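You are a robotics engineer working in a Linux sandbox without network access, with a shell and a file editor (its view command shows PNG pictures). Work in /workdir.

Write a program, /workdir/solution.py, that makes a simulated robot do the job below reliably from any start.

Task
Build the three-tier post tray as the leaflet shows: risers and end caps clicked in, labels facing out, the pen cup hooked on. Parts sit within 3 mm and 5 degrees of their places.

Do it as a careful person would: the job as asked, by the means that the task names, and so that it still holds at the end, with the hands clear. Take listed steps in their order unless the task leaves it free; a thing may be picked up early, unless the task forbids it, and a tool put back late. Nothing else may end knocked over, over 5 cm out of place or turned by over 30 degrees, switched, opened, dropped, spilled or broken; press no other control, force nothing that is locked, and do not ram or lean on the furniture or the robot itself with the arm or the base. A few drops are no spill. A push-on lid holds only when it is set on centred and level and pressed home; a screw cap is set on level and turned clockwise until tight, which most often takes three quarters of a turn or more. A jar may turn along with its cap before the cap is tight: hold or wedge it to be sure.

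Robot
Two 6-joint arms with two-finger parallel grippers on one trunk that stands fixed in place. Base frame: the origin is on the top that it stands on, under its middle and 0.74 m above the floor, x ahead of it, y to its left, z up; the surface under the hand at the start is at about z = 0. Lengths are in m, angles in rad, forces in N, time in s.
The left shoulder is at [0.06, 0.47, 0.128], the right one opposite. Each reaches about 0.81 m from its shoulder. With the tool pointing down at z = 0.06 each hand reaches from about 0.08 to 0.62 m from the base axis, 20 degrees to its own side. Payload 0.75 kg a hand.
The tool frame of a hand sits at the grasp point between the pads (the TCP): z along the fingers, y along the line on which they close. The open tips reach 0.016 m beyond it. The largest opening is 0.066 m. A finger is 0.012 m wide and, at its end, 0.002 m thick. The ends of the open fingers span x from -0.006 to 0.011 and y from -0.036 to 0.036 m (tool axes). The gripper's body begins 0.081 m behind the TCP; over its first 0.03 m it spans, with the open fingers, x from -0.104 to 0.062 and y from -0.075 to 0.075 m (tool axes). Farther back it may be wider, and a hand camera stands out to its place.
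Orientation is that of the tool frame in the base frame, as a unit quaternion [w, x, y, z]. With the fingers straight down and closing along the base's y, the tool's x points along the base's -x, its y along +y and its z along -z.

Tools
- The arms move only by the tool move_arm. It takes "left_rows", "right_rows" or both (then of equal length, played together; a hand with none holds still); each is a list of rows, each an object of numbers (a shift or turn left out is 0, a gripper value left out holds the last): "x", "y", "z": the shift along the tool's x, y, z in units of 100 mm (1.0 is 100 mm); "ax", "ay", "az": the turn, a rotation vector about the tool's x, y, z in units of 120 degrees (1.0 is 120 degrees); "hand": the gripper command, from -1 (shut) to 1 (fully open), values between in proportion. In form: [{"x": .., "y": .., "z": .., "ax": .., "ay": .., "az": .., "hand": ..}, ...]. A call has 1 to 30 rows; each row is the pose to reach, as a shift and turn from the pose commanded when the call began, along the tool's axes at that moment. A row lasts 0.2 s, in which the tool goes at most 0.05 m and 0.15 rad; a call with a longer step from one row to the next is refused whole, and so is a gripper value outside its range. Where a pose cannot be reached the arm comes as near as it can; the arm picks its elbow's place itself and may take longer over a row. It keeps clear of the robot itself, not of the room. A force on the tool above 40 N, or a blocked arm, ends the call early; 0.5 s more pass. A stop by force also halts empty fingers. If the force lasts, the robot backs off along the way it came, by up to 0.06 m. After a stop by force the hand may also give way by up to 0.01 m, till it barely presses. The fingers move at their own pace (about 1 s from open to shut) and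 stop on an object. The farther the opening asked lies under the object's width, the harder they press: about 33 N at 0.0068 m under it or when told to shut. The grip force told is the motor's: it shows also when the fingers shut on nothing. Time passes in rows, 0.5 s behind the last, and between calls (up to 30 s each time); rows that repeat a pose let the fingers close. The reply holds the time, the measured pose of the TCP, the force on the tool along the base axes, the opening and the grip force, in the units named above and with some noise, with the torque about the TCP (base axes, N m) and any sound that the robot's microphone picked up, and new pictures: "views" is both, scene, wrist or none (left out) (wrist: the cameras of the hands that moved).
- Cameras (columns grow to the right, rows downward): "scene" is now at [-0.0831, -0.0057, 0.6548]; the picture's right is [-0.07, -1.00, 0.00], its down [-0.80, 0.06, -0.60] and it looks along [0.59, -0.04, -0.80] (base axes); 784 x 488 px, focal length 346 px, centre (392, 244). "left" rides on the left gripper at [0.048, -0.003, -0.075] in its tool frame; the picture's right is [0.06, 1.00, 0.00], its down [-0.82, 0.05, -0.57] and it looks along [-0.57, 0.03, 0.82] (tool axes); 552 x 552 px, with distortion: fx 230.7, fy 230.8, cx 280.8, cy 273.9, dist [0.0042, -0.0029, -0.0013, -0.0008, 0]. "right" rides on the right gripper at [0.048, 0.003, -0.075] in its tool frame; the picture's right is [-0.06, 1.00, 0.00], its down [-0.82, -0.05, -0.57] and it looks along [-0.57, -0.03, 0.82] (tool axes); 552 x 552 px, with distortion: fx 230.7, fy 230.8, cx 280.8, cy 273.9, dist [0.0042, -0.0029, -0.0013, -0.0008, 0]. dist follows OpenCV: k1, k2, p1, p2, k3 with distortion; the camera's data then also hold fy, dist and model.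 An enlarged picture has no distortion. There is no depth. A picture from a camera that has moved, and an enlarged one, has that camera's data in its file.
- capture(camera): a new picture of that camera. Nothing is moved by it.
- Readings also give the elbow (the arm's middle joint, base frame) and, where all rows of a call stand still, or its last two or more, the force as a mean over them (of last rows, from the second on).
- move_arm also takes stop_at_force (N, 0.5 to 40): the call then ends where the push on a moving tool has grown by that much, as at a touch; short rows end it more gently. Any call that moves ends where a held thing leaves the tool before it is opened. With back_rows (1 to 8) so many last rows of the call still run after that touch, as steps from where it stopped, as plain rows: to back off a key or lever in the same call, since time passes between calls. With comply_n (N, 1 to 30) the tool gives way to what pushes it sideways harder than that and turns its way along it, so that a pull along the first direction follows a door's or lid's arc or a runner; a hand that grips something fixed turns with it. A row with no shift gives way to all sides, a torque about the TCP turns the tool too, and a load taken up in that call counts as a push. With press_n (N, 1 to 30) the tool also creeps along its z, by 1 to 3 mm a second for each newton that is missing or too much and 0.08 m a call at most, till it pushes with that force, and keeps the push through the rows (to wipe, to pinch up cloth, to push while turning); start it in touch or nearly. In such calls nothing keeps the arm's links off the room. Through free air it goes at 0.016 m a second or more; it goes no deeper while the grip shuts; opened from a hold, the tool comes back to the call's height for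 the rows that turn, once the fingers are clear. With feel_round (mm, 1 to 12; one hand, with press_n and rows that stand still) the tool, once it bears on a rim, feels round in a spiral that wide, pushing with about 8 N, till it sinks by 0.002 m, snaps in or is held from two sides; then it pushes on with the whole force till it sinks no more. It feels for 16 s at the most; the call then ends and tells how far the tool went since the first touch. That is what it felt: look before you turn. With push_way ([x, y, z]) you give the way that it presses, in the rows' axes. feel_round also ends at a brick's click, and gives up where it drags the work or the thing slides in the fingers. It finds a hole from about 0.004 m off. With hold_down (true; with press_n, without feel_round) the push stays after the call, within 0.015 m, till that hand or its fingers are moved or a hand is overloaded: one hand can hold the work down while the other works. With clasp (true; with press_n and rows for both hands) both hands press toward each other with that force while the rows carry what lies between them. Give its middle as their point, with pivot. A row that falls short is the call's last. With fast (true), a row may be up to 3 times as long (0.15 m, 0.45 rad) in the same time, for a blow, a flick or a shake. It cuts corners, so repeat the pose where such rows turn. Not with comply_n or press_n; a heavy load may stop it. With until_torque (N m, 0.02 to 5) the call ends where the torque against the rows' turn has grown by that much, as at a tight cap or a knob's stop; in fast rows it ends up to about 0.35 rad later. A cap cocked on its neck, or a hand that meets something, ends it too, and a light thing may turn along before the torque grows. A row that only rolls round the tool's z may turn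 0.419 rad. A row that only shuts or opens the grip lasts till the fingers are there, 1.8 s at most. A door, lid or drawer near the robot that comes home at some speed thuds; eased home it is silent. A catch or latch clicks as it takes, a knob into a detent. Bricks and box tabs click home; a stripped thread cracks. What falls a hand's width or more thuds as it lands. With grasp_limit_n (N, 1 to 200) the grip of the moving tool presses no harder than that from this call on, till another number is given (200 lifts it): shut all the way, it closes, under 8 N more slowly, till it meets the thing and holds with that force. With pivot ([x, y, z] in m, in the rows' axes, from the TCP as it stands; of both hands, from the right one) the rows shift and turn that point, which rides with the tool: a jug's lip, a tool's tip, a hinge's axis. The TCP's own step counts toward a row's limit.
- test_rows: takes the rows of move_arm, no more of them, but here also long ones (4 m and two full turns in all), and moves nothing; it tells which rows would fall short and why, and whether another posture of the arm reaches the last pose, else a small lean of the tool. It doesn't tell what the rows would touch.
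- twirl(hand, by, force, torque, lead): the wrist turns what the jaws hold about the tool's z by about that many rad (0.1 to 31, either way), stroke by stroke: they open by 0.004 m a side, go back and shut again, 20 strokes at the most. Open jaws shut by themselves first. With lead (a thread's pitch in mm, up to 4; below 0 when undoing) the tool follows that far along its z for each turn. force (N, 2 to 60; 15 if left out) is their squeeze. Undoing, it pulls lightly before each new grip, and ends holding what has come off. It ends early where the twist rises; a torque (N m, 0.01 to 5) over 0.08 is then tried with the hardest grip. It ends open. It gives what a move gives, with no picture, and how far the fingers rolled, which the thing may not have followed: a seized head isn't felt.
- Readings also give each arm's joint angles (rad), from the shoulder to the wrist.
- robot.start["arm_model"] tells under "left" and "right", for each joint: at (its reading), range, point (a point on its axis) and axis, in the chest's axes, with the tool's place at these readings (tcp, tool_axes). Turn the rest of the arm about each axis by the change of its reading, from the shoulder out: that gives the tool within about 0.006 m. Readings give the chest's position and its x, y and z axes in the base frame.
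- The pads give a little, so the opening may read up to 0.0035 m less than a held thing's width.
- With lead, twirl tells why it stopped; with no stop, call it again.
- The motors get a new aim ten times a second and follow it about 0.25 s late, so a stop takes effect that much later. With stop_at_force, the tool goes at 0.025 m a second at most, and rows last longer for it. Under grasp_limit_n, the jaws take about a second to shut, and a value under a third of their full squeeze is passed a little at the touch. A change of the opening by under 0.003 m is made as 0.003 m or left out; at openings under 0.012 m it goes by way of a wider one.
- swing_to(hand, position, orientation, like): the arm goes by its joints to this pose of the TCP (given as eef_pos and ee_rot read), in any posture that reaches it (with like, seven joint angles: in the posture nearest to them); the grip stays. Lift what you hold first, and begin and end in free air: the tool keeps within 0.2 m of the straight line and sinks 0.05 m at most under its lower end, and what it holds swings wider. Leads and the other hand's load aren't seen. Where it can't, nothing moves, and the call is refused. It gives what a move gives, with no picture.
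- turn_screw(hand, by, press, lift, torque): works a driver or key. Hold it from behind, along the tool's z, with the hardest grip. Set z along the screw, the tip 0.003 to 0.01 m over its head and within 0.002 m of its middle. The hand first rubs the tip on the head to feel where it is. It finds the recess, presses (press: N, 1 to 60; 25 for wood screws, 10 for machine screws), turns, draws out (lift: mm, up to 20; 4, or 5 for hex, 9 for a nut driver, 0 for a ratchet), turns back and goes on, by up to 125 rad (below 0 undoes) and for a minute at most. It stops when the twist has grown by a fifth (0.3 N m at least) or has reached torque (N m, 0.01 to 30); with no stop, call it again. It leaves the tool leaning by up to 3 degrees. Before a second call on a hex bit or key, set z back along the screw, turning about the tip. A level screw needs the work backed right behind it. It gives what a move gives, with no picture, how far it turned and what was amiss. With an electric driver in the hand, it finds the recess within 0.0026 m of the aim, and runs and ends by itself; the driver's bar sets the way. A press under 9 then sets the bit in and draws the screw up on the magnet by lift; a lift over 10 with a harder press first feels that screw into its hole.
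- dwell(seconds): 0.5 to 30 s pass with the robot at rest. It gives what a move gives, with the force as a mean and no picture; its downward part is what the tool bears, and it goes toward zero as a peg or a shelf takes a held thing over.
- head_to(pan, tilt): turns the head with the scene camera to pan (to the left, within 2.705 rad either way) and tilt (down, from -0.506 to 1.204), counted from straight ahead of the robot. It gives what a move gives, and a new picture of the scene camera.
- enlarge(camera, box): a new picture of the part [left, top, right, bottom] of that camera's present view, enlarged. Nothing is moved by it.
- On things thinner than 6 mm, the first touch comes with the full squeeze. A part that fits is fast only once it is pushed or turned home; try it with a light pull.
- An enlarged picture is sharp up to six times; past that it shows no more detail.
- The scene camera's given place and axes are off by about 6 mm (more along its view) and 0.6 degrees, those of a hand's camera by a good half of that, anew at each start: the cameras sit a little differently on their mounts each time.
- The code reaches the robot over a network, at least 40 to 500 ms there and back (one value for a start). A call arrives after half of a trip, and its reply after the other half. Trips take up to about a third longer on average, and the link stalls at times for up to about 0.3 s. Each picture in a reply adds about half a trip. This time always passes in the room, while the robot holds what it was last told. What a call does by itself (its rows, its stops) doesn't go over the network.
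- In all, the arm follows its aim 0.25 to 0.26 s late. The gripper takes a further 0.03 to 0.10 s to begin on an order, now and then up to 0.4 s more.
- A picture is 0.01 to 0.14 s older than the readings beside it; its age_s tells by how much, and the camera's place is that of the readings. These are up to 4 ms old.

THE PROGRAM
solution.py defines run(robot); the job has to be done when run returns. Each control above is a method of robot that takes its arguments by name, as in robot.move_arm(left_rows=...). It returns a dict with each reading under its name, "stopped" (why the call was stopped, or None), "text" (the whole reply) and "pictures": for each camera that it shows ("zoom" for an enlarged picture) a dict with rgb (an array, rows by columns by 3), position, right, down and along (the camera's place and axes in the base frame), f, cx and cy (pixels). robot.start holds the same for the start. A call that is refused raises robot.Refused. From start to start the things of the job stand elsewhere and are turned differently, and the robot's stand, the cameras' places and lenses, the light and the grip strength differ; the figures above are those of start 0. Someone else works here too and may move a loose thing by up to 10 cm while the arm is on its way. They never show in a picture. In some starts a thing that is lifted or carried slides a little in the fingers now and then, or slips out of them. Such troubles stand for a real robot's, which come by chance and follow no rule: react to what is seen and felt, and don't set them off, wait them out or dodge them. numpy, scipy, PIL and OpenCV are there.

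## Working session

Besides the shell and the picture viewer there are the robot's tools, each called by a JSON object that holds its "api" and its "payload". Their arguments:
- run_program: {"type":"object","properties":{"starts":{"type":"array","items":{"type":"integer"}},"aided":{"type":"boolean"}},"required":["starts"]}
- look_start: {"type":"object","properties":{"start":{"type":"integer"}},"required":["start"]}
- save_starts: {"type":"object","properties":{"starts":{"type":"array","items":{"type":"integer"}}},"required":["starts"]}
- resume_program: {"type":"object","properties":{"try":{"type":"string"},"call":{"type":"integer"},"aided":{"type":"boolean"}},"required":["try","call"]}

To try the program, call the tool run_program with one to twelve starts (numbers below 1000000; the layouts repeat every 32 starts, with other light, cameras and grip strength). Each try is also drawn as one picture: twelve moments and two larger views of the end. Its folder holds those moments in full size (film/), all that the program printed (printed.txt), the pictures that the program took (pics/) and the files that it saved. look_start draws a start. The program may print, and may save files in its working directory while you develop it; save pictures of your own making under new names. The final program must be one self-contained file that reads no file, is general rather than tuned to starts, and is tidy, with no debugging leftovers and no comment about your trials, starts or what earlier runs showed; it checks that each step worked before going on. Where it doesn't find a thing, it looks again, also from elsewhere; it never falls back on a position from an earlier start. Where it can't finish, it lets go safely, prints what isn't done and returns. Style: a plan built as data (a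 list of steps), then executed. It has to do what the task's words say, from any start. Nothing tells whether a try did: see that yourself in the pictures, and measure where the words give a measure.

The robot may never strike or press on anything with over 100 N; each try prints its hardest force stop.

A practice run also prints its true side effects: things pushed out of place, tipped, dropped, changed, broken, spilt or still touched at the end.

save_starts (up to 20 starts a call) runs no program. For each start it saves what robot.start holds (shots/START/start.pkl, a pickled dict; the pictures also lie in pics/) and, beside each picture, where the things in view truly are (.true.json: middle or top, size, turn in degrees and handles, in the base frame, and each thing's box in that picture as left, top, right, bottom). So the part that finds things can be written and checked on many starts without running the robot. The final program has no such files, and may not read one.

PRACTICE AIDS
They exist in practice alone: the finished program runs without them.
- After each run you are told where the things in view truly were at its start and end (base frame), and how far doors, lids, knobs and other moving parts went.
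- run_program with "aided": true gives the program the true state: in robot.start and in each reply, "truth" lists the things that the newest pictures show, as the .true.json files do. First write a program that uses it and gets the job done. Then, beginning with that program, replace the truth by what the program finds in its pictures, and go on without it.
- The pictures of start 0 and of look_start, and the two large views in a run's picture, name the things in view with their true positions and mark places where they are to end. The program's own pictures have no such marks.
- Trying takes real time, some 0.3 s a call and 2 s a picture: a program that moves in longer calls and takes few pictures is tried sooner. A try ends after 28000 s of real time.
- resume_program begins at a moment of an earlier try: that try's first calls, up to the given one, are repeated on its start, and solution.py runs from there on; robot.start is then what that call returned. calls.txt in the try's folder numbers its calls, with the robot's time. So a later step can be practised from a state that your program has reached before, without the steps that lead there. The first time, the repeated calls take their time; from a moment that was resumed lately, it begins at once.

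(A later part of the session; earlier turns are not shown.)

```bash
cd /workdir && cat src/d_parts.py src/e_arm.py
```

```text
# ---------------------------------------------------------------- the parts of the kit

BOSSES = ((122, -62), (122, 62), (-122, 62), (-122, -62))
TRAY_HEIGHT, RISER_LENGTH, PEG_LENGTH, FOOT_HEIGHT, RACK_HEIGHT = 32, 55, 11, 3, 16
RACK_HOLES = [(x, 112.5 - 45 * k) for x in (24, -24) for k in range(6)]
STAND_SLOTS, GUIDES = (-15.5, 15.5), (-37, 37)


def tray_shape(rgb, foot=0, guides=()):
    """Origin under the middle of the floor; the low front wall is at -y."""
    shape = Shape().box((-113, 113), (-80, 80), (0, 3), np.array(rgb) * 0.9, 0.67)
    shape.box((-113, 113), (-80, -77), (3, 22), rgb).box((-113, 113), (77, 80), (3, TRAY_HEIGHT), rgb)
    for side in (-1, 1):
        shape.box((side * 110, side * 113), (-77, 77), (3, TRAY_HEIGHT), rgb)
    for x, y in BOSSES:
        shape.cone(x, y, (-foot, TRAY_HEIGHT), (10, 10), rgb)
        shape.cone(x, y, (TRAY_HEIGHT, TRAY_HEIGHT + 0.02), (4.6, 4.6), HOLE)
    for x in guides:
        for side in (-1, 1):
            shape.box((x + side * 3.5, x + side * 5), (71, 77), (3, TRAY_HEIGHT), rgb)
            shape.box((x + side * 3.5, x + side * 5), (-77, -71), (3, 22), rgb)
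    return shape.done()


def peg(shape, root, way, rgb):
    neck, tip = root + way * (PEG_LENGTH - 3), root + way * PEG_LENGTH
    shape.cone(0, 0, (root, neck)[::way], (3.9, 3.9), rgb)
    return shape.cone(0, 0, (neck, tip)[::way], (3.9, 1.9)[::way], rgb)


def riser_shape():
    """Origin in the middle, axis along z."""
    half = RISER_LENGTH / 2
    return peg(peg(Shape().cone(0, 0, (-half, half), (8, 8), STEEL), half, 1, STEEL), -half, -1, STEEL).done()


def cap_shape():
    """Origin where the peg leaves the head."""
    shape = Shape().cone(0, 0, (0, 10.5), (10, 10), SOOT).cone(0, 0, (10.5, 15.5), (10, 7), SOOT)
    return peg(shape, 0, -1, SOOT).done()


def label_shape(rgb):
    """Origin under the middle of its slot; the text is at -y."""
    shape = Shape().box((-27, 27), (-4, 4), (14, 28), rgb)
    return shape.box((-27, 27), (-4, -2), (0, 14), rgb).box((-27, 27), (2, 4), (0, 14), rgb).done()


def divider_shape():
    return Shape().box((-1.5, 1.5), (-76, 76), (0, 44), WHITE, 0.55).done()


def cup_shape():
    """Origin under the middle of its body; the hook is at -x."""
    shape = Shape().box((-19.3, 19.3), (-23.5, 23.5), (0, 2), HOLE)
    for a in (-1, 1):
        shape.box((a * 19.3, a * 21.3), (-23, 23), (0, 70), GREY, trim=0.1)
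        shape.box((-19, 19), (a * 23.5, a * 25.5), (0, 70), GREY, trim=0.1)
        for b in (-1, 1):
            shape.cone(a * 19.2, b * 23.4, (0, 69.9), (2.1, 2.1), GREY)
    shape.box((-30.3, -21.3), (-18, 18), (67.4, 70), GREY)
    return shape.box((-30.3, -27.3), (-18, 18), (51.5, 70), GREY).done()


def rack_shape():
    return Shape().box((-40, 40), (-130, 130), (0, RACK_HEIGHT), WOOD).done()


def stand_shape():
    """Origin between the two slots for the dividers."""
    shape = Shape().box((-59.4, 25.6), (-130, 130), (0, 5), WOOD).box((-48.3, -44.9), (-125, 125), (5, 28.5), WOOD)
    for x in STAND_SLOTS:
        for side in (-1, 1):
            shape.box((x + side * 1.8, x + side * 5.9), (-60, 60), (5, 18.4), WOOD)
    return shape.done()


@dataclass
class Kind:
    """How a kind of part is held and fitted. Lengths in mm.

    holds: grasp point, heading of the closing line less 90 degrees, width, and how much worse the hold is.
    turns: motions that map the part on itself. keys: points that have to meet their seat, within slack (x, y).
    entry: the way from first touch to home. push: force (N) through the grip.
    """

    name: str
    holds: list
    turns: list
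    keys: list
    slack: tuple
    entry: float
    push: float
    tilt: float = 0.0


SPINS = [rz(k * 15 * DEG) for k in range(24)]
TRAY = Kind("tray", [((0, -78.5, 17), 0, 3, 0), ((0, 78.5, 23), 0, 3, 0), ((-111.5, 0, 23), 90, 3, 0.4),
                     ((111.5, 0, 23), 90, 3, 0.4)], [rz(0)], [(x, y, 0) for x, y in BOSSES], (1.3, 1.3), PEG_LENGTH, 5)
RISER = Kind("riser", [((0, 0, 16), 0, 16, 0)], SPINS + [turn @ rx(math.pi) for turn in SPINS],
             [(0, 0, -RISER_LENGTH / 2 - PEG_LENGTH)], (0.9, 0.9), PEG_LENGTH, 17, 0.5)
CAP = Kind("cap", [((0, 0, 6), 0, 20, 0)], SPINS, [(0, 0, -PEG_LENGTH)], (0.9, 0.9), PEG_LENGTH, 17, 0.4)
LABEL = Kind("label", [((0, 0, 21), 0, 8, 0), ((0, 0, 19), 90, 54, 1.5)], [rz(0)], [(-27, 0, 0), (27, 0, 0)],
             (1.5, 0.7), 14, 6, 0.2)
DIVIDER = Kind("divider", [((0, 0, 35), 90, 3, 0)], [rz(0), rz(math.pi)], [(0, -76, 0), (0, 76, 0)], (1.2, 0.8), 29, 5)
CUP = Kind("cup", [((0, 0, 58), 0, 51, 0), ((20.3, 0, 62), 90, 2, 0.3), ((0, -24.5, 62), 0, 2, 0.4),
                   ((0, 24.5, 62), 0, 2, 0.4)], [rz(0)], [(-29, -18, 51.5), (-29, 18, 51.5)], (0.9, 1.5), 16, 0)


class Part(Frame):
    def __init__(self, name, kind, shape):
        super().__init__(name, np.eye(4), None, shape, kind is RISER)
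        self.kind = kind

# ---------------------------------------------------------------- arms

LINKS = (((0, 0, 0), 2), ((0, 0, 0), 1), ((0.0596, 0, 0.3), 1), ((0, 0, 0.3), 2), ((0, 0, 0), 1), ((0, 0, 0), 2))
TOOL = shift(0, 0, 0.1997)
LOWEST = np.array([-2.0, -1.2, 0.25, -1.9, 0.3, -2.85])
HIGHEST = np.array([2.0, 1.17, 2.7, 1.9, 2.12, 2.85])
WIDEST = 0.066


def chain(foot, joints):
    """The frames of the six links."""
    frames = []
    for (offset, axis), angle in zip(LINKS, joints):
        link = spin(axis, angle)
        link[:3, 3] = offset
        foot = foot @ link
        frames.append(foot)
    return frames


def jacobian(foot, joints):
    frames = chain(foot, joints)
    axes = np.array([frame[:3, axis] for frame, (_, axis) in zip(frames, LINKS)])
    levers = (frames[-1] @ TOOL)[:3, 3] - np.array([frame[:3, 3] for frame in frames])
    return np.vstack([np.cross(axes, levers).T, axes.T])


def solve(wrist):
    """Joint angles, elbow up, that give the last link this pose over the foot; None out of reach."""
    x, y, z = wrist[:3, 3]
    upper, fore, crook = math.hypot(0.0596, 0.3), 0.3, math.atan2(0.0596, 0.3)
    cosine = (x * x + y * y + z * z - upper ** 2 - fore ** 2) / (2 * upper * fore)
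    if abs(cosine) > 1:
        return None
    bend, waist = math.acos(cosine), math.atan2(y, x)
    shoulder = math.atan2(math.hypot(x, y), z) - math.atan2(fore * math.sin(bend), upper + fore * cosine) - crook
    rest = (spin(2, waist) @ spin(1, shoulder + bend + crook))[:3, :3].T @ wrist[:3, :3]
    return np.array([waist, shoulder, bend + crook, math.atan2(rest[1, 2], rest[0, 2]),
                     math.acos(np.clip(rest[2, 2], -1, 1)), math.atan2(rest[2, 1], -rest[2, 0])])


FINGER_LINES = np.array([[[-15.2, 3.45, -18.1], [-2.8, 0, 16.7]], [[-2.8, 0, 16.7], [5.2, 0, 16.7]],
                         [[5.95, 3.0, 19.1], [13.4, 16.5, -15.4]]]) * MM
FINGER_HULL = np.array([[5.2, 0, 16.7], [5.2, 2, 16.7], [-2.8, 0, 16.7], [-29, 6.5, -50], [-16, 6, -69], [24, 5, -44],
                        [26, 23, -43], [19, 26, -58], [17, 26, -69], [15, 18, -20]]) * MM
FINGER_CUTS = np.array([[-69, -17, 18, 6, 26], [-46, -28, 26, 5, 23], [-17, -15, 14, 2, 16], [16.5, -3, 5.2, 0, 2]]) * MM
FINGER_DOTS = np.array([(x, y, z) for z in np.array([16.5, 11, 6, 0, -6, -12, -18, -26, -35, -46, -58, -69]) * MM
                        for cut in [[np.interp(z, FINGER_CUTS[:, 0], column) for column in FINGER_CUTS.T[1:]]]
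                        for x in np.linspace(*cut[:2], 3 if z > 0.008 else 5) for y in cut[2:]])
PALM_BOXES = np.array([[[-104, -28, -125], [62, 28, -81]], [[-30, -75, -115], [30, 75, -81]],
                       [[36, -24, -95], [64, 24, -64]]]) * MM
PALM_DOTS = np.vstack([lattice(low + 0.012, high - 0.012, 0.022) for low, high in PALM_BOXES])
LIMBS = ((0, (0, 0, -0.09), (0, 0, 0), 0.07), (1, (0, 0, 0), (0, 0, 0.29), 0.05), (2, (0, 0, 0), (0, 0, 0.15), 0.05),
         (3, (0, 0, -0.12), (0, 0, 0), 0.045), (5, (0, 0, 0.03), (0, 0, 0.07), 0.05))
STIFFNESS = np.array([43.0, 200.0, 210.0, 15.0, 66.0, 10.0])
MASSES = ((1, (0.02, 0, 0.2), 0.8), (3, (0, 0, -0.12), 0.9), (5, (0, 0, 0.1), 1.0))
SAG = np.array([0.0, 0.0025, 0.0018, 0.021, 0.015, 0.0])
PLAY = np.array([0.0044, 0.004, 0.0042, 0.0026, 0.0023, 0.005])
PARKED = np.array([0.0, -0.6, 1.75, 0.0, 1.9, 0.0])


def strain(joints):
    """How awkward a posture is."""
    margin = np.minimum(joints - LOWEST, HIGHEST - joints)
    return ((0.45 / (joints[2] - 0.19)) ** 2 + (0.3 / joints[4]) ** 2 + ((0.05 / margin) ** 2).sum() +
            0.15 * joints[3] ** 2 + 0.03 * joints[5] ** 2)


def fingers(points, opening):
    return [points * (1, side, 1) + (0, side * opening / 2, 0) for side in (-1, 1)]


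class Stopped(Exception):
    """A step went wrong and has to be begun anew."""


class Arm:
    """One arm: its readings, where its links truly are, and its moves."""

    def __init__(self, robot, world, side):
        self.robot, self.world, self.side = robot, world, side
        sign = 1 if side == "right" else -1
        self.signs = np.array([sign, 1, 1, sign, 1, sign])
        self.mount = shift(*np.add(robot.start["chest position"], (0.06, -sign * 0.47, 0)))
        self.joints, self.links, self.held = np.zeros(6), [], None
        self.foot = frame = world.add(Frame(side + " foot", self.mount), doubt(1.5, 1.5, 0.1, 0.1))
        for (offset, axis), unsure in zip(LINKS, (0.015, 0.012, 0.012, 0.03, 0.03, 0.04)):
            frame = Frame(side + " link", shift(*offset), frame)
            self.links.append(world.add(frame, np.eye(6)[3 + axis] * unsure, frame.world))
        self.hand = world.add(Frame(side + " hand", TOOL, frame), doubt(1.5, 1.5, 0.4, 0.4))
        self.read(robot.start)
        self.lens = inv(self.nominal(self.joints)) @ camera_pose(robot.start["pictures"][side])
        self.camera = world.add(Frame(side + " camera", self.lens, self.hand), np.zeros(6))
        self.aim, self.anchored, self.trim, self.stick, self.load = self.joints, False, np.zeros(6), np.zeros(6), 0.0

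    def nominal(self, joints):
        return chain(self.mount, joints)[-1] @ TOOL

    @property
    def offsets(self):
        """True joint angles less the readings."""
        angles = [math.atan2(link.local[(axis + 2) % 3, (axis + 1) % 3], link.local[(axis + 1) % 3, (axis + 1) % 3])
                  for link, (_, axis) in zip(self.links, LINKS)]
        return wrap(angles - self.joints)

    def read(self, reply):
        joints = np.delete(reply[self.side + "_joint angles"], 2) * self.signs
        w, x, y, z = reply[self.side + "_ee_rot"]
        tool = self.nominal(joints)
        miss = np.concatenate([reply[self.side + "_eef_pos"] - tool[:3, 3],
                               rotvec(Rotation.from_quat([x, y, z, w]).as_matrix() @ tool[:3, :3].T)])
        weight = np.repeat([5, 0.6], 3)
        rows = jacobian(self.mount, joints) * weight[:, None]
        joints = joints + np.linalg.solve(rows.T @ rows + np.eye(6), rows.T @ (miss * weight))
        travel = min(norm(joints - self.joints), 0.5)
        for link, (_, axis), change, slack in zip(self.links, LINKS, joints - self.joints, (1, 1, 1, 2, 2, 2)):
            link.local = link.local @ spin(axis, change)
            if travel > 0.002:
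                self.world.loosen(link, np.eye(6)[3 + axis] * slack * (0.001 + 0.004 * travel ** 0.5), link.world)
        self.joints, self.opening = joints, reply[self.side + "_opening"]
        self.force, self.squeeze = np.array(reply[self.side + "_force"]), reply[self.side + "_grip_force"]

    def reacher(self, spare=0.0):
        """A function that gives the readings at which the hand truly has a pose, or None out of the joints' range."""
        foot, hand, offsets = inv(self.foot.local), inv(self.hand.local), self.offsets

        def reach(tool):
            joints = solve(foot @ tool @ hand)
            if joints is None:
                return None
            joints -= offsets
            return joints if (joints > LOWEST - spare).all() and (joints < HIGHEST + spare).all() else None

        return reach

    def reach(self, tool):
        joints = self.reacher(0.04)(tool)
        if joints is None:
            raise Stopped(f"the {self.side} arm cannot reach that far")
        return joints

    def balls(self, joints, opening):
        """The hand's true pose at these readings, and centres and radii of balls that fill the arm."""
        frames = chain(self.foot.local, joints + self.offsets)
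        tool = frames[-1] @ self.hand.local
        parts = [(apply(tool, np.vstack(fingers(FINGER_DOTS, opening))), 0.0), (apply(tool, PALM_DOTS), 0.018)]
        parts += [(apply(frames[link], np.linspace(a, b, 2 + int(norm(np.subtract(a, b)) / 0.04))), radius)
                  for link, a, b, radius in LIMBS[1:]]
        return tool, np.vstack([p for p, _ in parts]), np.concatenate([np.full(len(p), r) for p, r in parts])

    def cover(self, view):
        """Marks the pixels that this arm may hide."""
        hand, own = self.hand.world, view.camera is self.camera
        hulls = [apply(hand, hull) for hull in fingers(FINGER_HULL, self.opening)]
        if own:
            hulls.append(apply(hand, [[x, y, z] for x, z in ((-0.02, -0.069), (0, -0.085)) for y in (-0.2, 0.2)]))
        else:
            hulls += [apply(hand, lattice(low, high, 1)) for low, high in PALM_BOXES]
            ball = np.array([unit(way) for way in lattice((-1, -1, -1), (1, 1, 1), 1)])
            hulls += [np.vstack([apply(self.links[link].world, end + ball * radius) for end in (a, b)])
                      for link, a, b, radius in LIMBS]
            hulls.append(apply(self.foot.world, ball * (0.11, 0.11, 0.03) - (0, 0, 0.1)))
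        mask = np.zeros_like(view.covered)
        for hull in hulls:
            pixels, depth = view.pixels(hull)
            if own or depth.min() > 0.02:
                cv2.fillConvexPoly(mask, cv2.convexHull(np.rint(np.clip(pixels, -2e4, 2e4)).astype(np.int32)), 1)
        width = 2 * int(1 + view.f * (0.0065 if own else 0.004)) + 1
        view.covered |= cv2.dilate(mask, np.ones((width, width), np.uint8))

    def find_fingers(self, view):
        """Sets the camera's place on the hand by the outline of the open fingers; tells how well that matched."""
        points, tangents = [], []
        for side, lines in zip((-1, 1), fingers(FINGER_LINES, self.opening)):
            for (a, b), count in zip(lines, (14, 7, 14)):
                points.append(a + np.linspace(0.12, 0.88, count)[:, None] * (b - a))
                tangents.append(np.tile((b - a) * side, (count, 1)))
        points, tangents = np.vstack(points), np.vstack(tangents)

        def placed(change):
            return shift(*change[:3]) @ self.lens @ pose(rot(change[3:]))

        def pixels(change, places=points):
            local = apply(inv(placed(change)), places)
            return local[..., :2] / local[..., 2:] * view.f + view.centre

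        change, grey = np.zeros(6), view.tones(0.7).mean(2)
        along = pixels(change, points + tangents * 0.001) - pixels(change)
        across = (along / np.linalg.norm(along, axis=1)[:, None])[:, ::-1] * (1, -1)
        for step, count in ((2, 6), (0.7, 3)):
            tries = lattice(*(np.full(3, k * count * step * MM) for k in (-1, 1)), step * MM * 1.001)
            at = pixels(change, points - tries[:, None])
            rise = view.sample(tone(grey), at + across * step * 2) - view.sample(tone(grey), at - across * step * 2)
            change[:3] += tries[np.clip(rise, -1, 3).sum(1).argmax()]
        for width in (3, 2, 1.5):
            spots = np.arange(-width, width + 0.01, 0.1)[:, None]
            strip = pixels(change)[:, None] + across[:, None] * spots
            rise = view.sample(grey, strip + across[:, None] / 2) - view.sample(grey, strip - across[:, None] / 2)
            found, weight = strip[np.arange(len(strip)), rise.argmax(1)], np.clip(rise.max(1) / 15, 0, 1)
            change = least_squares(lambda x: np.concatenate([
                np.arcsinh(((pixels(x) - found) * across).sum(1) * weight / 0.3), x[:3] / 0.004, x[3:] / 0.005]),
                change, x_scale=0.001).x
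        match = np.mean((np.abs(((pixels(change) - found) * across).sum(1)) < 0.6) & (weight > 0.5))
        return match, placed(change)

    def rows(self, aims):
        """Joint aims through the given ones, close enough to each other for one row each."""
        result, last = [], self.aim
        for aim in aims:
            ways = [self.nominal(joints) for joints in np.linspace(last, aim, 7)]
            steps = np.array([twist(inv(a) @ b) for a, b in zip(ways, ways[1:])])
            longest = max(np.linalg.norm(steps[:, :3], axis=1).max() / 0.042,
                          np.linalg.norm(steps[:, 3:], axis=1).max() / 0.135)
            result += list(np.linspace(last, aim, 2 + int(6 * longest))[1:])
            last = aim
        return result

    def call(self, name, **arguments):
        reply = getattr(self.robot, name)(**arguments)
        self.read(reply)
        return reply

    def anchor(self):
        """Makes the commanded pose known again. Rows are given from it, and a stop changes it."""
        self.aim, self.anchored = self.balance(self.joints)[0], True
        tool = self.nominal(self.aim)
        x, y, z, w = Rotation.from_matrix(tool[:3, :3]).as_quat()
        try:
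            self.call("swing_to", hand=self.side, position=tool[:3, 3].tolist(), orientation=[w, x, y, z],
                      like=np.insert(self.joints * self.signs, 2, 0).tolist())
        except self.robot.Refused:
            self.aim = self.joints

    def play(self, aims, opening=None, **options):
        """Runs through joint aims; returns the text of the replies."""
        aims, text = self.rows(aims), ""
        for first in range(0, len(aims), 30):
            start, rows = inv(self.nominal(self.aim)), []
            for aim in aims[first:first + 30]:
                step = twist(start @ self.nominal(aim)) / np.repeat([0.1, 120 * DEG], 3)
                rows.append(dict(zip(("x", "y", "z", "ax", "ay", "az"), step.tolist())))
                if opening is not None:
                    rows[-1]["hand"] = float(np.clip(2 * opening / WIDEST - 1, -1, 1))
            reply = self.call("move_arm", **{self.side + "_rows": rows}, **options)
            self.aim, text = aim, text + reply["text"]
            if reply["stopped"]:
                self.aim, self.anchored = self.joints, False
                raise Stopped(f"the {self.side} arm stopped: {reply['stopped']}")
        return text

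    def balance(self, joints):
        """The aim that just bears the arm's weight at these readings, and how far past it each joint gives way."""
        frames, weights = chain(self.mount, joints), np.zeros(6)
        loads = list(MASSES)
        if self.held:
            loads.append((5, apply(TOOL @ self.held.local, self.held.shape.middle), 2 * self.load))
        for link, point, mass in loads:
            x, y, _ = apply(frames[link], point)
            for k, (frame, (_, axis)) in enumerate(zip(frames[:link + 1], LINKS)):
                weights[k] += 9.81 * mass * ((x - frame[0, 3]) * frame[1, axis] - (y - frame[1, 3]) * frame[0, axis])
        return joints + self.trim - SAG * weights, PLAY + self.stick + 0.001 * np.abs(weights)

    def follow(self, path, opening=None, learn=0.4):
        """Runs through joint readings, aiming past each joint's play, and learns from where the arm comes to rest."""
        middle, play = self.balance(self.joints)
        aims, way = [], np.clip((self.aim - middle) / play, -1, 1)
        for last, joints in zip([self.joints, *path], path):
            way = np.where(np.abs(joints - last) > 0.0006, np.sign(joints - last), way * 0.3)
            middle, play = self.balance(joints)
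            aims.append(middle + way * play)
        text = self.play(aims + aims[-1:], opening)
        miss = path[-1] - self.joints
        if learn:
            far = norm((jacobian(self.mount, self.joints) @ miss)[:3]) > 0.004
            self.trim = np.clip(self.trim + (0.75 if far else learn) * miss * (np.abs(way) > 0.5), -0.04, 0.04)
            self.stick = np.clip(self.stick + 0.1 * way * np.clip(miss, -0.006, 0.006), -0.0015, 0.003)
        return text

    def line(self, tool, gap=0.012):
        """Joint readings along the straight way to a true pose of the hand."""
        start = self.hand.world
        count = 1 + int(norm(tool[:3, 3] - start[:3, 3]) / gap)
        return [self.reach(blend(start, tool, (k + 1) / count)) for k in range(count)]

    def move(self, tool, opening=None, learn=0.3, gap=0.012):
        return self.follow(self.line(tool, gap), opening, learn)

    def grip(self, opening):
        self.play([self.aim] * 3, opening)

    def push(self, forces, point, joints=None):
        """Presses down at a point with one force after the other, from these readings; returns the replies' text."""
        joints = self.joints if joints is None else joints
        torques = jacobian(self.mount, joints).T @ np.concatenate([-UP, np.cross(point - self.hand.world[:3, 3], -UP)])
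        middle, play = self.balance(joints)
        aims = [middle + torques * force / STIFFNESS + np.clip(torques * force / (STIFFNESS * play), -1, 1) * play
                for force in forces]
        return self.play(aims + aims[-1:])

    def relax(self, opening=None):
        self.play([self.balance(self.joints)[0]] * 2, opening)
```

```bash
cd /workdir && cat src/f_cell.py src/g_grasp.py
```

```text
# ---------------------------------------------------------------- both arms, the cameras and the room

class Cell:
    """The robot with what it knows of the table: looks, and moves clear of everything."""

    def __init__(self, robot):
        self.robot, self.world = robot, World()
        self.arms = [Arm(robot, self.world, side) for side in ("left", "right")]
        self.head = self.world.add(Frame("head", camera_pose(robot.start["pictures"]["scene"])), np.zeros(6))
        self.eye = self.world.add(Frame("eye", np.eye(4), self.head), doubt(7, 7, 0.7, 0.7))
        room = Shape().box((-150, 60), (-60, 60), (0, 30), GREY).box((-150, 35), (-35, 35), (0, 700), GREY)
        for side in (-1, 1):
            room.box((-50, 165), (side * 365, side * 575), (0, 25), GREY)
            room.box((-20, 135), (side * 395, side * 545), (0, 170), GREY)
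        self.fixtures = [Frame("robot", np.eye(4), None, room.done())]
        self.overview = None

    def other(self, arm):
        return self.arms[1 - self.arms.index(arm)]

    def view(self, picture, camera):
        view = View(picture, camera)
        for arm in self.arms:
            arm.cover(view)
        return view

    def capture(self, arm=None):
        name = arm.side if arm else "scene"
        reply = self.robot.capture(camera=name)
        for each in self.arms:
            if each.side + "_eef_pos" in reply:
                each.read(reply)
        if not arm:
            self.head.local = camera_pose(reply["pictures"][name])
        view = self.view(reply["pictures"][name], arm.camera if arm else self.eye)
        if not arm:
            self.overview = view
        return view

    def enlarge(self, view, points, most=5.0):
        """A closer picture, from the camera of the view, that holds these points."""
        pixels = np.clip(view.pixels(points)[0], 0, view.size)
        zoom = np.clip((view.size / (np.ptp(pixels, axis=0) + 16)).min(), 1.01, most)
        size = np.rint(view.size / zoom)
        corner = np.clip(np.rint((pixels.min(0) + pixels.max(0) - size) / 2), 0, view.size - size)
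        name = next((arm.side for arm in self.arms if arm.camera is view.camera), "scene")
        reply = self.robot.enlarge(camera=name, box=[int(k) for k in (*corner, *(corner + size))])
        return self.view(reply["pictures"]["zoom"], view.camera)

    def fit(self, views, focus):
        """Fits all that shows, leaving out what does not match; tells the share of matched edges of each focus."""
        world = self.world
        wanted = [thing for thing in world.things if any(view.shows(thing) for view in views)]
        for thing in wanted:
            world.loosen(thing, doubt(0.1, 0.05, 0.03, 0.03) * (1 if thing.parent is None else 0.3))
        coarsest = 1.0
        for view in views:
            for thing in focus:
                depth = view.pixels(apply(thing.world, thing.shape.middle))[1]
                coarsest = max(coarsest, 0.45 * world.unsure(thing, view.camera) * view.f / max(depth, 0.06))
        saved = world.saved()
        world.fit(views, wanted, min(coarsest, 12))
        support = {thing: world.support(thing) for thing in wanted}
        matched = [thing for thing, (due, share) in support.items() if share > 0.15 or due < 8]
        if len(matched) < len(wanted):
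            world.restore(saved)
            world.fit(views, matched, min(coarsest, 12))
        return [support.get(thing, (0, 0)) for thing in focus]

    def look(self, arm, *focus):
        return self.fit([self.capture(arm)], focus)

    def watch(self, *focus):
        corners = np.vstack([apply(thing.world, thing.shape.corners) for thing in focus])
        return self.fit([self.enlarge(self.overview, corners)], focus)

    def clearance(self, arm, joints, opening, held=None, skip=()):
        """Least gap between the arm, with a held (shape, pose in the hand), and all things but the skipped ones."""
        tool, centres, radii = arm.balls(joints, opening)
        limbs = len(centres) - len(FINGER_DOTS) * 2 - len(PALM_DOTS)
        own = np.arange(len(centres)) >= len(centres) - limbs
        if held:
            dots = apply(tool @ held[1], held[0].dots)
            centres, radii = np.vstack([centres, dots]), np.append(radii, np.zeros(len(dots)))
            own = np.append(own, np.zeros(len(dots), bool))
        least = min((centres[:, 2] - radii).min(), 0.05)
        for thing in self.world.things + self.fixtures:
            if thing in skip or thing.rides(arm.hand):
                continue
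            local, shape = apply(inv(thing.world), centres), thing.shape
            near = np.maximum(shape.least - local, local - shape.most).max(1) - radii < least
            if thing is self.fixtures[0]:
                near &= ~own
            if near.any():
                least = min(least, (shape.distance(local[near]) - radii[near]).min())
        other = self.other(arm)
        _, others, sizes = other.balls(other.joints, other.opening)
        gaps = np.linalg.norm(centres[::3, None] - others[::3], axis=2) - radii[::3, None] - sizes[::3]
        return min(least, gaps.min() - 0.03)

    def route(self, arm, goal, opening):
        """Joint readings of a free way to the goal, by way of raised postures where needed."""
        held, reach = arm.held and (arm.held.shape, arm.held.local), arm.reacher(0.04)

        def gap(joints):
            return self.clearance(arm, joints, opening, held)

        def free(first, second):
            count = 2 + int(np.abs((second - first) * (0.7, 0.7, 0.5, 0.2, 0.25, 0.2)).sum() / 0.025)
            return all(gap(joints) >= min([0.022] + [room - 0.3 * abs(room) - 0.001 + 0.03 * norm(joints - end)
                                                     for end, room in ends])
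                       for joints in np.linspace(first, second, count + 1)[1:])

        def ladder(joints):
            """Postures one above the other: straight up as far as the arm reaches, then leaning back."""
            rungs = [joints]
            for rise in (0.035, 0.04, 0.05, 0.06, 0.07):
                upright = reach(shift(z=rise) @ arm.balls(rungs[-1], 0)[0])
                back = np.clip(rungs[-1] + rise * np.array([0, -2.5, 0.5, 0, 2, 0]), LOWEST - 0.04, HIGHEST + 0.04)
                tries = [back] if upright is None or upright[2] < 0.6 else [upright, back]
                rung = next((rung for rung in tries if free(rungs[-1], rung)), None)
                if rung is None:
                    break
                rungs.append(rung)
            return rungs

        ends = [(joints, gap(joints)) for joints in (arm.joints, goal)]
        if free(arm.joints, goal):
            return [goal]
        ups, downs = ladder(arm.joints), ladder(goal)
        for a, b in sorted(np.ndindex(len(ups), len(downs)), key=sum)[1:]:
            if free(ups[a], downs[b]):
                return ups[1:a + 1] + downs[b::-1]
        if free(ups[-1], PARKED) and free(PARKED, downs[-1]):
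            return ups[1:] + [PARKED] + downs[::-1]
        raise Stopped(f"no free way for the {arm.side} arm")

    def travel(self, arm, goal, opening=None):
        other = self.other(arm)
        if np.abs(other.joints - PARKED)[:3].max() > 0.1 and goal is not PARKED:
            self.travel(other, PARKED)
        if not arm.anchored:
            arm.anchor()
        arm.follow(self.route(arm, goal, max(arm.opening, opening or 0)), opening)

# ---------------------------------------------------------------- choosing grasps

HOVER = 0.035
TILTS = np.arange(-11, 12) * 0.1
SPREAD = 0.02


@dataclass
class Grasp:
    """An arm, the pose of its hand in a part's frame, and the part's width there."""

    arm: Arm
    tool: np.ndarray
    width: float
    start: np.ndarray = None
    end: np.ndarray = None
    cost: float = 0.0

    @property
    def opening(self):
        return min(self.width + SPREAD, WIDEST)


def postures(arm, options, tilt=0.0, lift=HOVER):
    """The (cost, tool pose, note) options that the arm reaches, also from above, with their strain, best first."""
    reach, result = arm.reacher(), []
    for cost, tool, note in options:
        if tool[2, 2] > -0.42 or abs(tool[2, 1]) > 0.3:
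            continue
        joints = reach(tool)
        above = None if joints is None else reach(shift(z=lift) @ tool)
        if above is not None:
            slant = math.atan2(-tool[2, 0], -tool[2, 2])
            cost += max(strain(joints), strain(above)) + (slant - tilt) ** 2 + 2 * min(slant, 0) ** 2
            result.append((cost, tool, note, joints, above))
    return sorted(result, key=lambda option: option[0])


def first_free(cell, arm, options, openings, skip=(), most=10):
    """The best of the postures in which the hand touches nothing, with a price on small gaps."""
    best = None
    for cost, tool, note, joints, above in options[:most]:
        if best and cost >= best[0]:
            break
        gap = cell.clearance(arm, joints, openings[0], skip=skip)
        for at, opening in [(joints, opening) for opening in openings[1:]] + [(above, openings[0])]:
            gap = gap if gap < 0.0012 else min(gap, cell.clearance(arm, at, opening, skip=skip))
        if gap >= 0.0012 and (not best or cost + 0.0012 / gap < best[0]):
            best = cost + 0.0012 / gap, tool, note
    return best


def choose_grasp(cell, part, ends, entry=0.0, arms=None):
    """The best grasp to take a part from where it is to one of the (cost, pose) ends; None if there is none."""
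    kind, choices = part.kind, []
    upright = abs(part.world[2, 2]) > 0.7
    for arm in arms or cell.arms:
        for point, turn, width, worse in kind.holds:
            for flip in (0, 180)[:1 if len(kind.turns) > 2 else 2]:
                for tilt in TILTS[::1 if upright and len(kind.turns) > 2 else 2]:
                    tool = place(*point, turn + flip) @ ry(math.pi - tilt)
                    starts = postures(arm, [(0, part.world @ t @ tool, t) for t in kind.turns], kind.tilt)
                    finals = starts and postures(arm, [(cost, end @ t @ tool, end) for cost, end in ends
                                                       for t in kind.turns], kind.tilt, entry + 0.015)
                    if finals:
                        choices.append((worse + starts[0][0] + finals[0][0], worse, Grasp(arm, tool, width * MM)))
    best = None
    for bound, worse, grasp in sorted(choices, key=lambda choice: choice[0])[:60]:
        if best and bound + 0.15 >= best.cost:
            break
        arm = grasp.arm
        for back in np.array([0, 4, 8, 11, 13, 14.5]) * MM:
            tool = grasp.tool @ shift(z=-back)
            start = first_free(cell, arm, postures(arm, [(0, part.world @ t @ tool, t) for t in kind.turns], kind.tilt),
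                               [grasp.opening])
            final = start and first_free(cell, arm, postures(arm, [
                (cost, end @ t @ tool, end) for cost, end in ends for t in kind.turns], kind.tilt, entry + 0.015),
                [grasp.opening, grasp.width + 0.004], [part])
            if final:
                cost = worse + start[0] + final[0] + (back / 0.025) ** 2
                if not best or cost < best.cost:
                    best = Grasp(arm, tool, grasp.width, start[2], final[2], cost)
                elif back > 0.005:
                    break
    return best
```

```bash
cd /workdir && cat src/h_skills.py dev/devtools.py dev/x4.py dev/sv.py dev/fake.py
```

```text
# ---------------------------------------------------------------- taking, fitting and pressing parts

def settle(arm, goal, keys=((0, 0, 0),), slack=(1.3, 1.3), axes=np.eye(4), tries=6):
    """Corrects the hand until the key points (in its frame) lie within the slack (mm along the axes) of the goal's."""
    for attempt in range(tries + 1):
        miss = (apply(arm.hand.world, keys) - apply(goal, keys)) @ axes[:3, :3] / MM
        good = np.linalg.norm(miss[:, :2] / slack, axis=1).max() < 1 and np.abs(miss[:, 2]).max() < 2
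        if good and norm(rotvec(inv(goal) @ arm.hand.world)) < 1.2 * DEG:
            return True
        if attempt < tries:
            arm.move(goal);print('    settle',miss.ravel(),'->',((apply(arm.hand.world, keys) - apply(goal, keys)) @ axes[:3, :3] / MM).ravel(),arm.trim*1e3,arm.stick*1e3)
    return False


def take(cell, part, grasp):
    """Grips the part, lifts it and looks how it lies in the hand."""
    arm, world = grasp.arm, cell.world

    def goal(height):
        return shift(z=height) @ part.world @ grasp.start @ grasp.tool

    cell.travel(arm, arm.reach(goal(HOVER)), grasp.opening)
    print("  hover", cell.look(arm, part))
    settle(arm, goal(0.018), slack=(2, 2), tries=3)
    print("  near", cell.look(arm, part))
    settle(arm, goal(0), slack=(1.5, 1.5), tries=3)
    print("  at", cell.look(arm, part), twist(inv(arm.hand.world) @ goal(0)) * U6)
    off = twist(inv(arm.hand.world) @ goal(0)) * (1, 0, 1, 0, 1, 0)
    arm.grip(0)
    print("  grip", arm.opening, arm.squeeze)
    heavy = 3 if part.kind is TRAY else 1
    world.put(part, arm.hand.world @ untwist(off) @ inv(grasp.tool), arm.hand,
              np.array([0.8 * MM, 0.3 * MM, 0.8 * MM, 0.5 * DEG, 1.2 * DEG, 0.5 * DEG]) * heavy, arm.hand.world)
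    arm.held = part
    arm.move(shift(z=HOVER) @ arm.hand.world, learn=0)
    arm.load = float(np.clip(-arm.force[2] - 4.5, 0, 7)) / 9.81 if part.kind is TRAY else 0.02
    print("  lifted", arm.force, arm.load, cell.look(arm, part), twist(part.local @ grasp.tool) * U6, arm.opening)
    if part.kind is TRAY:
        print("  watch", cell.watch(part), twist(part.local @ grasp.tool) * U6)


def let_go(cell, grasp, part, where, carrier):
    arm = grasp.arm
    arm.grip(grasp.opening)
    arm.held = None
    cell.world.put(part, where, carrier, doubt(1.2, 1.5, 1.2, 0.8))
    arm.move(shift(z=HOVER) @ where @ grasp.tool)


def misfit(part, carrier, seat):
    """Where the part's key points are from their seats, in mm along the carrier's axes."""
    keys = np.array(part.kind.keys) * MM
    misses = [apply(inv(carrier.world) @ part.world @ turn, keys) - apply(seat, keys) for turn in part.kind.turns[::24 if len(part.kind.turns) > 2 else 1]]
    return min(misses, key=norm) / MM


def insert(cell, part, grasp, carrier, seat):
    """Lowers the held part into its seat on the carrier; tells whether it clicked."""
    arm, kind = grasp.arm, part.kind
    entry = kind.entry * MM
    options = [(0, carrier.world @ seat @ turn @ grasp.tool, turn) for turn in kind.turns]
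    chosen = first_free(cell, arm, postures(arm, options, kind.tilt, entry + 0.015),
                        [grasp.opening, grasp.width + 0.004], [part])
    if not chosen:
        raise Stopped(f"no room for the hand where the {part.name} goes")

    def goal(height):
        return carrier.world @ shift(z=height) @ seat @ chosen[2] @ inv(part.local)

    def line_up(height, wider):
        return settle(arm, goal(height), apply(part.local, np.array(kind.keys) * MM), np.multiply(kind.slack, wider),
                      carrier.world, 3 if wider > 1 else 7)

    def observe():
        print("  look", cell.look(arm, part, carrier), misfit(part, carrier, seat).ravel())
        if kind in (TRAY, CUP, DIVIDER):
            print("  watch", cell.watch(part, carrier), misfit(part, carrier, seat).ravel())

    cell.travel(arm, arm.reach(goal(entry + (0.025 if kind is TRAY else 0.015))))
    observe()
    def height():
        return misfit(part, carrier, seat)[:, 2].max()

    def tip():
        return apply(carrier.world @ seat, np.mean(kind.keys, axis=0) * MM) if kind is not TRAY else arm.hand.world[:3, 3]

    for attempt in range(4):
        line_up(entry + 0.007, 2)
        observe()
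        print("  lined", line_up(entry + 0.003, 1), misfit(part, carrier, seat).ravel())
        text = arm.move(goal(entry - 0.003), learn=0, gap=0.002)
        print("  down", misfit(part, carrier, seat).ravel(), arm.force)
        if height() > kind.entry - 4.5:
            text += arm.move(goal(entry - 0.007), learn=0, gap=0.002)
            print("  down", misfit(part, carrier, seat).ravel(), arm.force)
        if height() > kind.entry - 4.5:
            text += arm.push((1, 2, 3), tip())
            print("  nudged", misfit(part, carrier, seat).ravel(), arm.force)
        if height() < kind.entry - 4.5:
            break
        observe()
    else:
        raise Stopped(f"the {part.name} does not go in")
    text += arm.move(goal(-0.002), learn=0, gap=0.004)
    print("  home", misfit(part, carrier, seat).ravel(), arm.force)
    observe()
    if kind.push and "snap" not in text:
        text += arm.push(kind.push * np.array([0.3, 0.6, 0.8, 1]), tip())
        print("  pushed", misfit(part, carrier, seat).ravel(), arm.force)
        arm.relax()
    let_go(cell, grasp, part, carrier.world @ seat @ chosen[2], carrier)
    return "snap" in text


def press(cell, thing, point, opening, force=30, tilt=0.0, turns=SPINS):
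    """Presses straight down with the fingertips on a point of a thing; tells whether that clicked."""
    best = None
    for arm in cell.arms:
        options = []
        for slant in TILTS[11:20]:
            tips = shift(-0.0012 - 0.004 * min(slant / 0.15, 1), 0, -0.0167)
            options += [(0, thing.world @ local, local) for turn in turns
                        for local in [shift(*point) @ turn @ ry(math.pi - slant) @ tips]]
        found = first_free(cell, arm, [(cost, tool, note, arm.reach(shift(z=0.004) @ tool), above) for
                                       cost, tool, note, _, above in postures(arm, options, tilt, 0.02)[:10]],
                           [opening], [thing])
        if found and (not best or found[0] < best[0]):
            best = found[0], arm, found[2]
    if not best:
        raise Stopped(f"no hand gets at the {thing.name}")
    _, arm, local = best
    tips = [(0, 0, 0.0167)]
    cell.travel(arm, arm.reach(shift(z=0.02) @ thing.world @ local), opening + 0.008 * (opening > 0))
    print("  press look", cell.look(arm, thing))
    settle(arm, shift(z=0.014 if opening else 0.005) @ thing.world @ local, tips, (1, 1))
    arm.move(shift(z=0.003 if opening else 0) @ thing.world @ local, learn=0, gap=0.004)
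    if opening:
        arm.grip(opening)
    joints, text = arm.reach(thing.world @ local), ""
    for push in np.linspace(6, force, 4):
        text += arm.push([push], apply(thing.world, point), joints)
        print("  press", push, (apply(arm.hand.world, tips[0]) - apply(thing.world @ local, tips[0])) / MM, arm.force, arm.opening)
        if "snap" in text:
            break
    arm.relax(opening + 0.008 * (opening > 0))
    arm.move(shift(z=0.025) @ thing.world @ local, opening + 0.008 * (opening > 0))
    return "snap" in text


def set_down(cell, part, grasp, where, carrier=None):
    arm = grasp.arm

    def goal(height):
        return shift(z=height) @ where @ inv(part.local)

    cell.travel(arm, arm.reach(goal(0.025)))
    print("  look", cell.look(arm, part))
    settle(arm, goal(0.01), slack=(3, 3), tries=2)
    arm.move(goal(-0.002), learn=0, gap=0.004)
    let_go(cell, grasp, part, where, carrier)

# ---------------------------------------------------------------- DEV
import pickle,time,os
from PIL import Image
np.set_printoptions(precision=2,suppress=True,linewidth=220)
U6=np.repeat([1e3,1/DEG],3)
class Rec:
    def __init__(s,r): s.r=r;s.start=r.start;s.Refused=r.Refused;s.log=[];s.n=0;s.t=0
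    def __getattr__(s,name):
        def f(**kw):
            rep=getattr(s.r,name)(**kw);s.n+=1;s.t=rep.get('t',s.t)
            d={k:v for k,v in rep.items() if k not in('pictures','arm_model')}
            d['pictures']={c:{k:v for k,v in p.items() if k!='rgb'} for c,p in (rep.get('pictures') or {}).items()}
            s.log.append((name,kw,d))
            x=[l for l in rep['text'].split('\n') if not l.startswith(('left_','right_','chest','head pan','t:','left joints','right joints','stops so far'))]
            if x and name in('move_arm','swing_to','dwell'): print('   #%d t=%.0f'%(s.n,s.t),' | '.join(x)[:300])
            return rep
        return f
    def save(s): pickle.dump(s.log,open('log.pkl','wb'))
NOV=[0]
def overlay(view,world,tag='',up=1):
    E=Edges(view,world.things,world.things,1)
    im=cv2.resize(view.rgb,None,fx=up,fy=up,interpolation=cv2.INTER_CUBIC)
    im=(255*(im/255.)**0.7).astype('u1')
    cov=cv2.resize(view.covered,None,fx=up,fy=up,interpolation=cv2.INTER_NEAREST)
    im[cv2.morphologyEx(cov,cv2.MORPH_GRADIENT,np.ones((2,2),'u1'))>0]=(200,0,200)
    if E.count:
        for p,k in zip(E.pixels,E.match(1)[4]):
            cv2.circle(im,tuple(np.rint(((p+.5)*up-.5)*16).astype(int)),14,(0,255,0) if k>0.3 else (255,0,0),-1,cv2.LINE_AA,4)
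    cv2.putText(im,tag,(4,14),0,.5,(255,255,0),1,cv2.LINE_AA)
    return im
_fit=Cell.fit
def fit_dbg(self,views,focus):
    r=_fit(self,views,focus)
    n=getattr(self.robot,'n',0)
    for k,v in enumerate(views):
        Image.fromarray(overlay(v,self.world,'%d %s'%(n,' '.join('%s %d/%.2f'%(f.name,*x) for f,x in zip(focus,r))))).save('ov%04d_%d.jpg'%(n,k),quality=88)
    return r
Cell.fit=fit_dbg
def at(x,y,z,a): return shift(x,y,z)@rz(a*DEG)
def world4(w):
    W={}
    def add(n,T,s,parent=None,kind=None,d=doubt(3,.2,.1,1.5)):
        f=Part(n,kind,s);f.local,f.parent=T,parent;W[n]=w.add(f,d)
    add('black',at(.309,.106,.003,-4),tray_shape(BLACK,3),kind=TRAY)
    add('blue',at(.416,.369,0,-92),tray_shape(BLUE),kind=TRAY)
    add('orange',at(.504,-.324,0,-78),tray_shape(ORANGE,0,GUIDES),kind=TRAY)
    add('rack',at(.259,.3605,0,0),rack_shape())
    for i,(x,y) in enumerate(RACK_HOLES):
        add('r%d'%i,shift(x*MM,y*MM,.016+.028*(i<8)),riser_shape() if i<8 else cap_shape(),W['rack'],RISER if i<8 else CAP,doubt(.5,.2,1,0))
    add('stand',at(.2735,-.25,0,0),stand_shape())
    for i in (-1,1): add('d%d'%i,shift(i*.0155,0,.005),divider_shape(),W['stand'],DIVIDER,doubt(1,.2,1,.5))
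    for c,p in dict(green=(.334,-.117,0,-153),yellow=(.16,-.115,0,82),red=(.195,-.334,0,69)).items(): add(c,at(*p),label_shape(LABEL_RGB[c]),kind=LABEL)
    add('cup',at(.557,-.042,0,84)@shift(.004,0,0),cup_shape(),kind=CUP)
    return W
def down(p,az=0,tilt=0): return shift(*p)@rz(az)@ry(math.pi-tilt)
import builtins
def _f(x):
    if isinstance(x,float): return round(float(x),4)
    if isinstance(x,(list,tuple)): return [_f(k) if not isinstance(k,float) else round(float(k),2) for k in x]
    if isinstance(x,np.ndarray) and x.dtype.kind=='f': return '['+' '.join('%.1f'%k for k in x.ravel())+']'
    return x
def print(*a): builtins.print(*[_f(x) for x in a],flush=True)
def run(robot):
    robot=Rec(robot)
    try: main(robot)
    except Stopped as e: print('STOP',e)
    finally: robot.save()
def main(robot):
    c=Cell(robot);L,R=c.arms;W=world4(c.world);w=c.world
    c.fixtures.append(Frame('far',np.eye(4),None,Shape().box((560,900),(130,520),(0,330),GREY).box((700,900),(-900,900),(0,900),GREY).done()))
    for a in c.arms: c.travel(a,PARKED,WIDEST)
    print(c.fit([c.capture()],[W['black'],W['blue']]))
    print(c.watch(W['black'],W['rack']),c.watch(W['stand'],W['orange']))
    for a in c.arms:
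        m,T=a.find_fingers(c.capture(a));print('fingers',m,twist(inv(a.lens)@T)*U6);a.camera.local=T
    def grab(p,end,entry=0):
        t=time.time();g=choose_grasp(c,p,[(0,end)],entry)
        print('==',p.name,'call',robot.n,g and (g.arm.side,twist(g.tool)*U6,g.cost),time.time()-t)
        take(c,p,g);return g
    def fit(n,car,seat):
        p,car=W[n],W[car];g=grab(p,car.world@seat,p.kind.entry*MM)
        snap=insert(c,p,g,car,seat);print('  snap',snap,c.look(g.arm,p),misfit(p,car,seat))
        if p.kind is RISER and not snap: print('  pressed',press(c,p,(0,0,.028 if p.world[2,2]>0 else -.028),.0085),c.look(g.arm,p),misfit(p,car,seat))
        if p.kind is CAP and not snap: print('  pressed',press(c,p,(0,0,.0155),0))
        if p.kind is TRAY:
            c.travel(g.arm,PARKED);print(c.watch(p,car),misfit(p,car,seat))
            for x,y in BOSSES[::2]: print('  pressed',press(c,p,np.array([x,y,32])*MM,.012,25))
        if p.kind is not RISER: 
            for a in c.arms: c.travel(a,PARKED)
            print(c.watch(p),misfit(p,car,seat))
    site=place(262,58,3,-25)
    g=grab(W['black'],site);set_down(c,W['black'],g,site);print(c.look(g.arm,W['black']),twist(W['black'].world)*U6)
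    fit('green','black',place(0,-78.5,8))
    for k,n in enumerate(('r5','r4','r3','r2')): fit(n,'black',place(*BOSSES[k],60))
    fit('blue','black',place(z=88))
    fit('yellow','blue',place(0,-78.5,8))
    for k,n in enumerate(('r1','r0','r7','r6')): fit(n,'blue',place(*BOSSES[k],60))
    fit('orange','blue',place(z=88))
    fit('red','orange',place(0,-78.5,8))
    fit('d1','orange',place(-37,0,3));fit('d-1','orange',place(37,0,3))
    for k in range(4): fit('r%d'%(8+k),'orange',place(*BOSSES[k],32))
import pickle,sys,numpy as np,cv2
sys.path.insert(0,'/workdir/dev')
from lib import grid
S={n:pickle.load(open(f'/workdir/runs/014_start{n}/survey.pkl','rb')) for n in (12,14,15,16,18,19,24,27,1,2,3,9)}
def truth(n):
    T=S[n]['reply']['truth'];return T['things'] if isinstance(T,dict) else T
if __name__=='__main__':
    ims=[]
    for n,k in ((12,2),(16,3),(18,2),(27,2),(14,9),(15,10),(19,9),(24,10),(18,10)):
        ims.append(S[n]['zooms'][k][1]['rgb'])
    grid(ims,'/workdir/pics/m0.png',3,520)
    grid([S[n]['zooms'][4][1]['rgb'] for n in (12,14,1,9)]+[S[n]['reply']['pictures']['scene']['rgb'] for n in (1,9)],'/workdir/pics/m1.png',2,784)
"""crude offline stand-in for the robot: ideal arm, start pictures only; catches crashes"""
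import pickle,sys,numpy as np,runpy,os
os.makedirs('/tmp/fk',exist_ok=True)
M=runpy.run_path('/workdir/solution.py');globals().update({k:v for k,v in M.items() if not k.startswith('__')})
class Fake:
    class Refused(Exception): pass
    def __init__(s,n):
        s.start=pickle.load(open(f'/workdir/shots/{n}/start.pkl','rb'));s.r=dict(s.start);s.T={};s.q={}
        for h in('left','right'):
            w,x,y,z=s.r[h+'_ee_rot'];s.T[h]=pose(Rotation.from_quat([x,y,z,w]).as_matrix(),s.r[h+'_eef_pos'])
    def rep(s):
        for h,g in(('left',-1),('right',1)):
            F=shift(.06,-g*.47,.1282);a=solve(inv(F)@s.T[h]@inv(TOOL));o=type('o',(),dict(mount=F,held=None,trim=0,stick=0));m,pl=Arm.balance(o,a);a=2*a-m;q=s.q[h]=np.clip(s.q.get(h,a),a-pl,a+pl);T=chain(F,q)[-1]@TOOL;q=q*[g,1,1,g,1,g]
            x,y,z,w=Rotation.from_matrix(T[:3,:3]).as_quat()
            s.r.update({h+'_eef_pos':list(T[:3,3]),h+'_ee_rot':[w,x,y,z],h+'_joint angles':list(np.insert(q,2,0))})
        s.r['text']='t: 0';return dict(s.r)
    def move_arm(s,**k):
        for h in s.T:
            if h+'_rows' in k:
                last=np.eye(4);assert len(k[h+'_rows'])<=30
                for r in k[h+'_rows']:
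                    D=untwist(np.array([r[a] for a in('x','y','z','ax','ay','az')])*np.repeat([.1,120*DEG],3))
                    d=twist(inv(last)@D);assert norm(d[:3])<=.05 and norm(d[3:])<=.15,d;last=D
                    if 'hand' in r: s.r[h+'_opening']=(r['hand']+1)*.033
                s.T[h]=s.T[h]@D
        return s.rep()
    def swing_to(s,hand,position,orientation,like):
        w,x,y,z=orientation;s.T[hand]=pose(Rotation.from_quat([x,y,z,w]).as_matrix(),position);return s.rep()
    def blank(s,c):
        p=dict(s.start['pictures'][c]);p['rgb']=p['rgb']*0+150;return p
    def capture(s,camera): r=s.rep();r['pictures']={camera:s.blank(camera)};return r
    def enlarge(s,camera,box): return dict(text='',pictures={'zoom':s.blank(camera)})
    def head_to(s,pan,tilt): return s.capture('scene')
    def dwell(s,seconds): return s.rep()
if __name__=='__main__':
    os.chdir('/tmp/fk');M['run'](Fake(int(sys.argv[1])))
```

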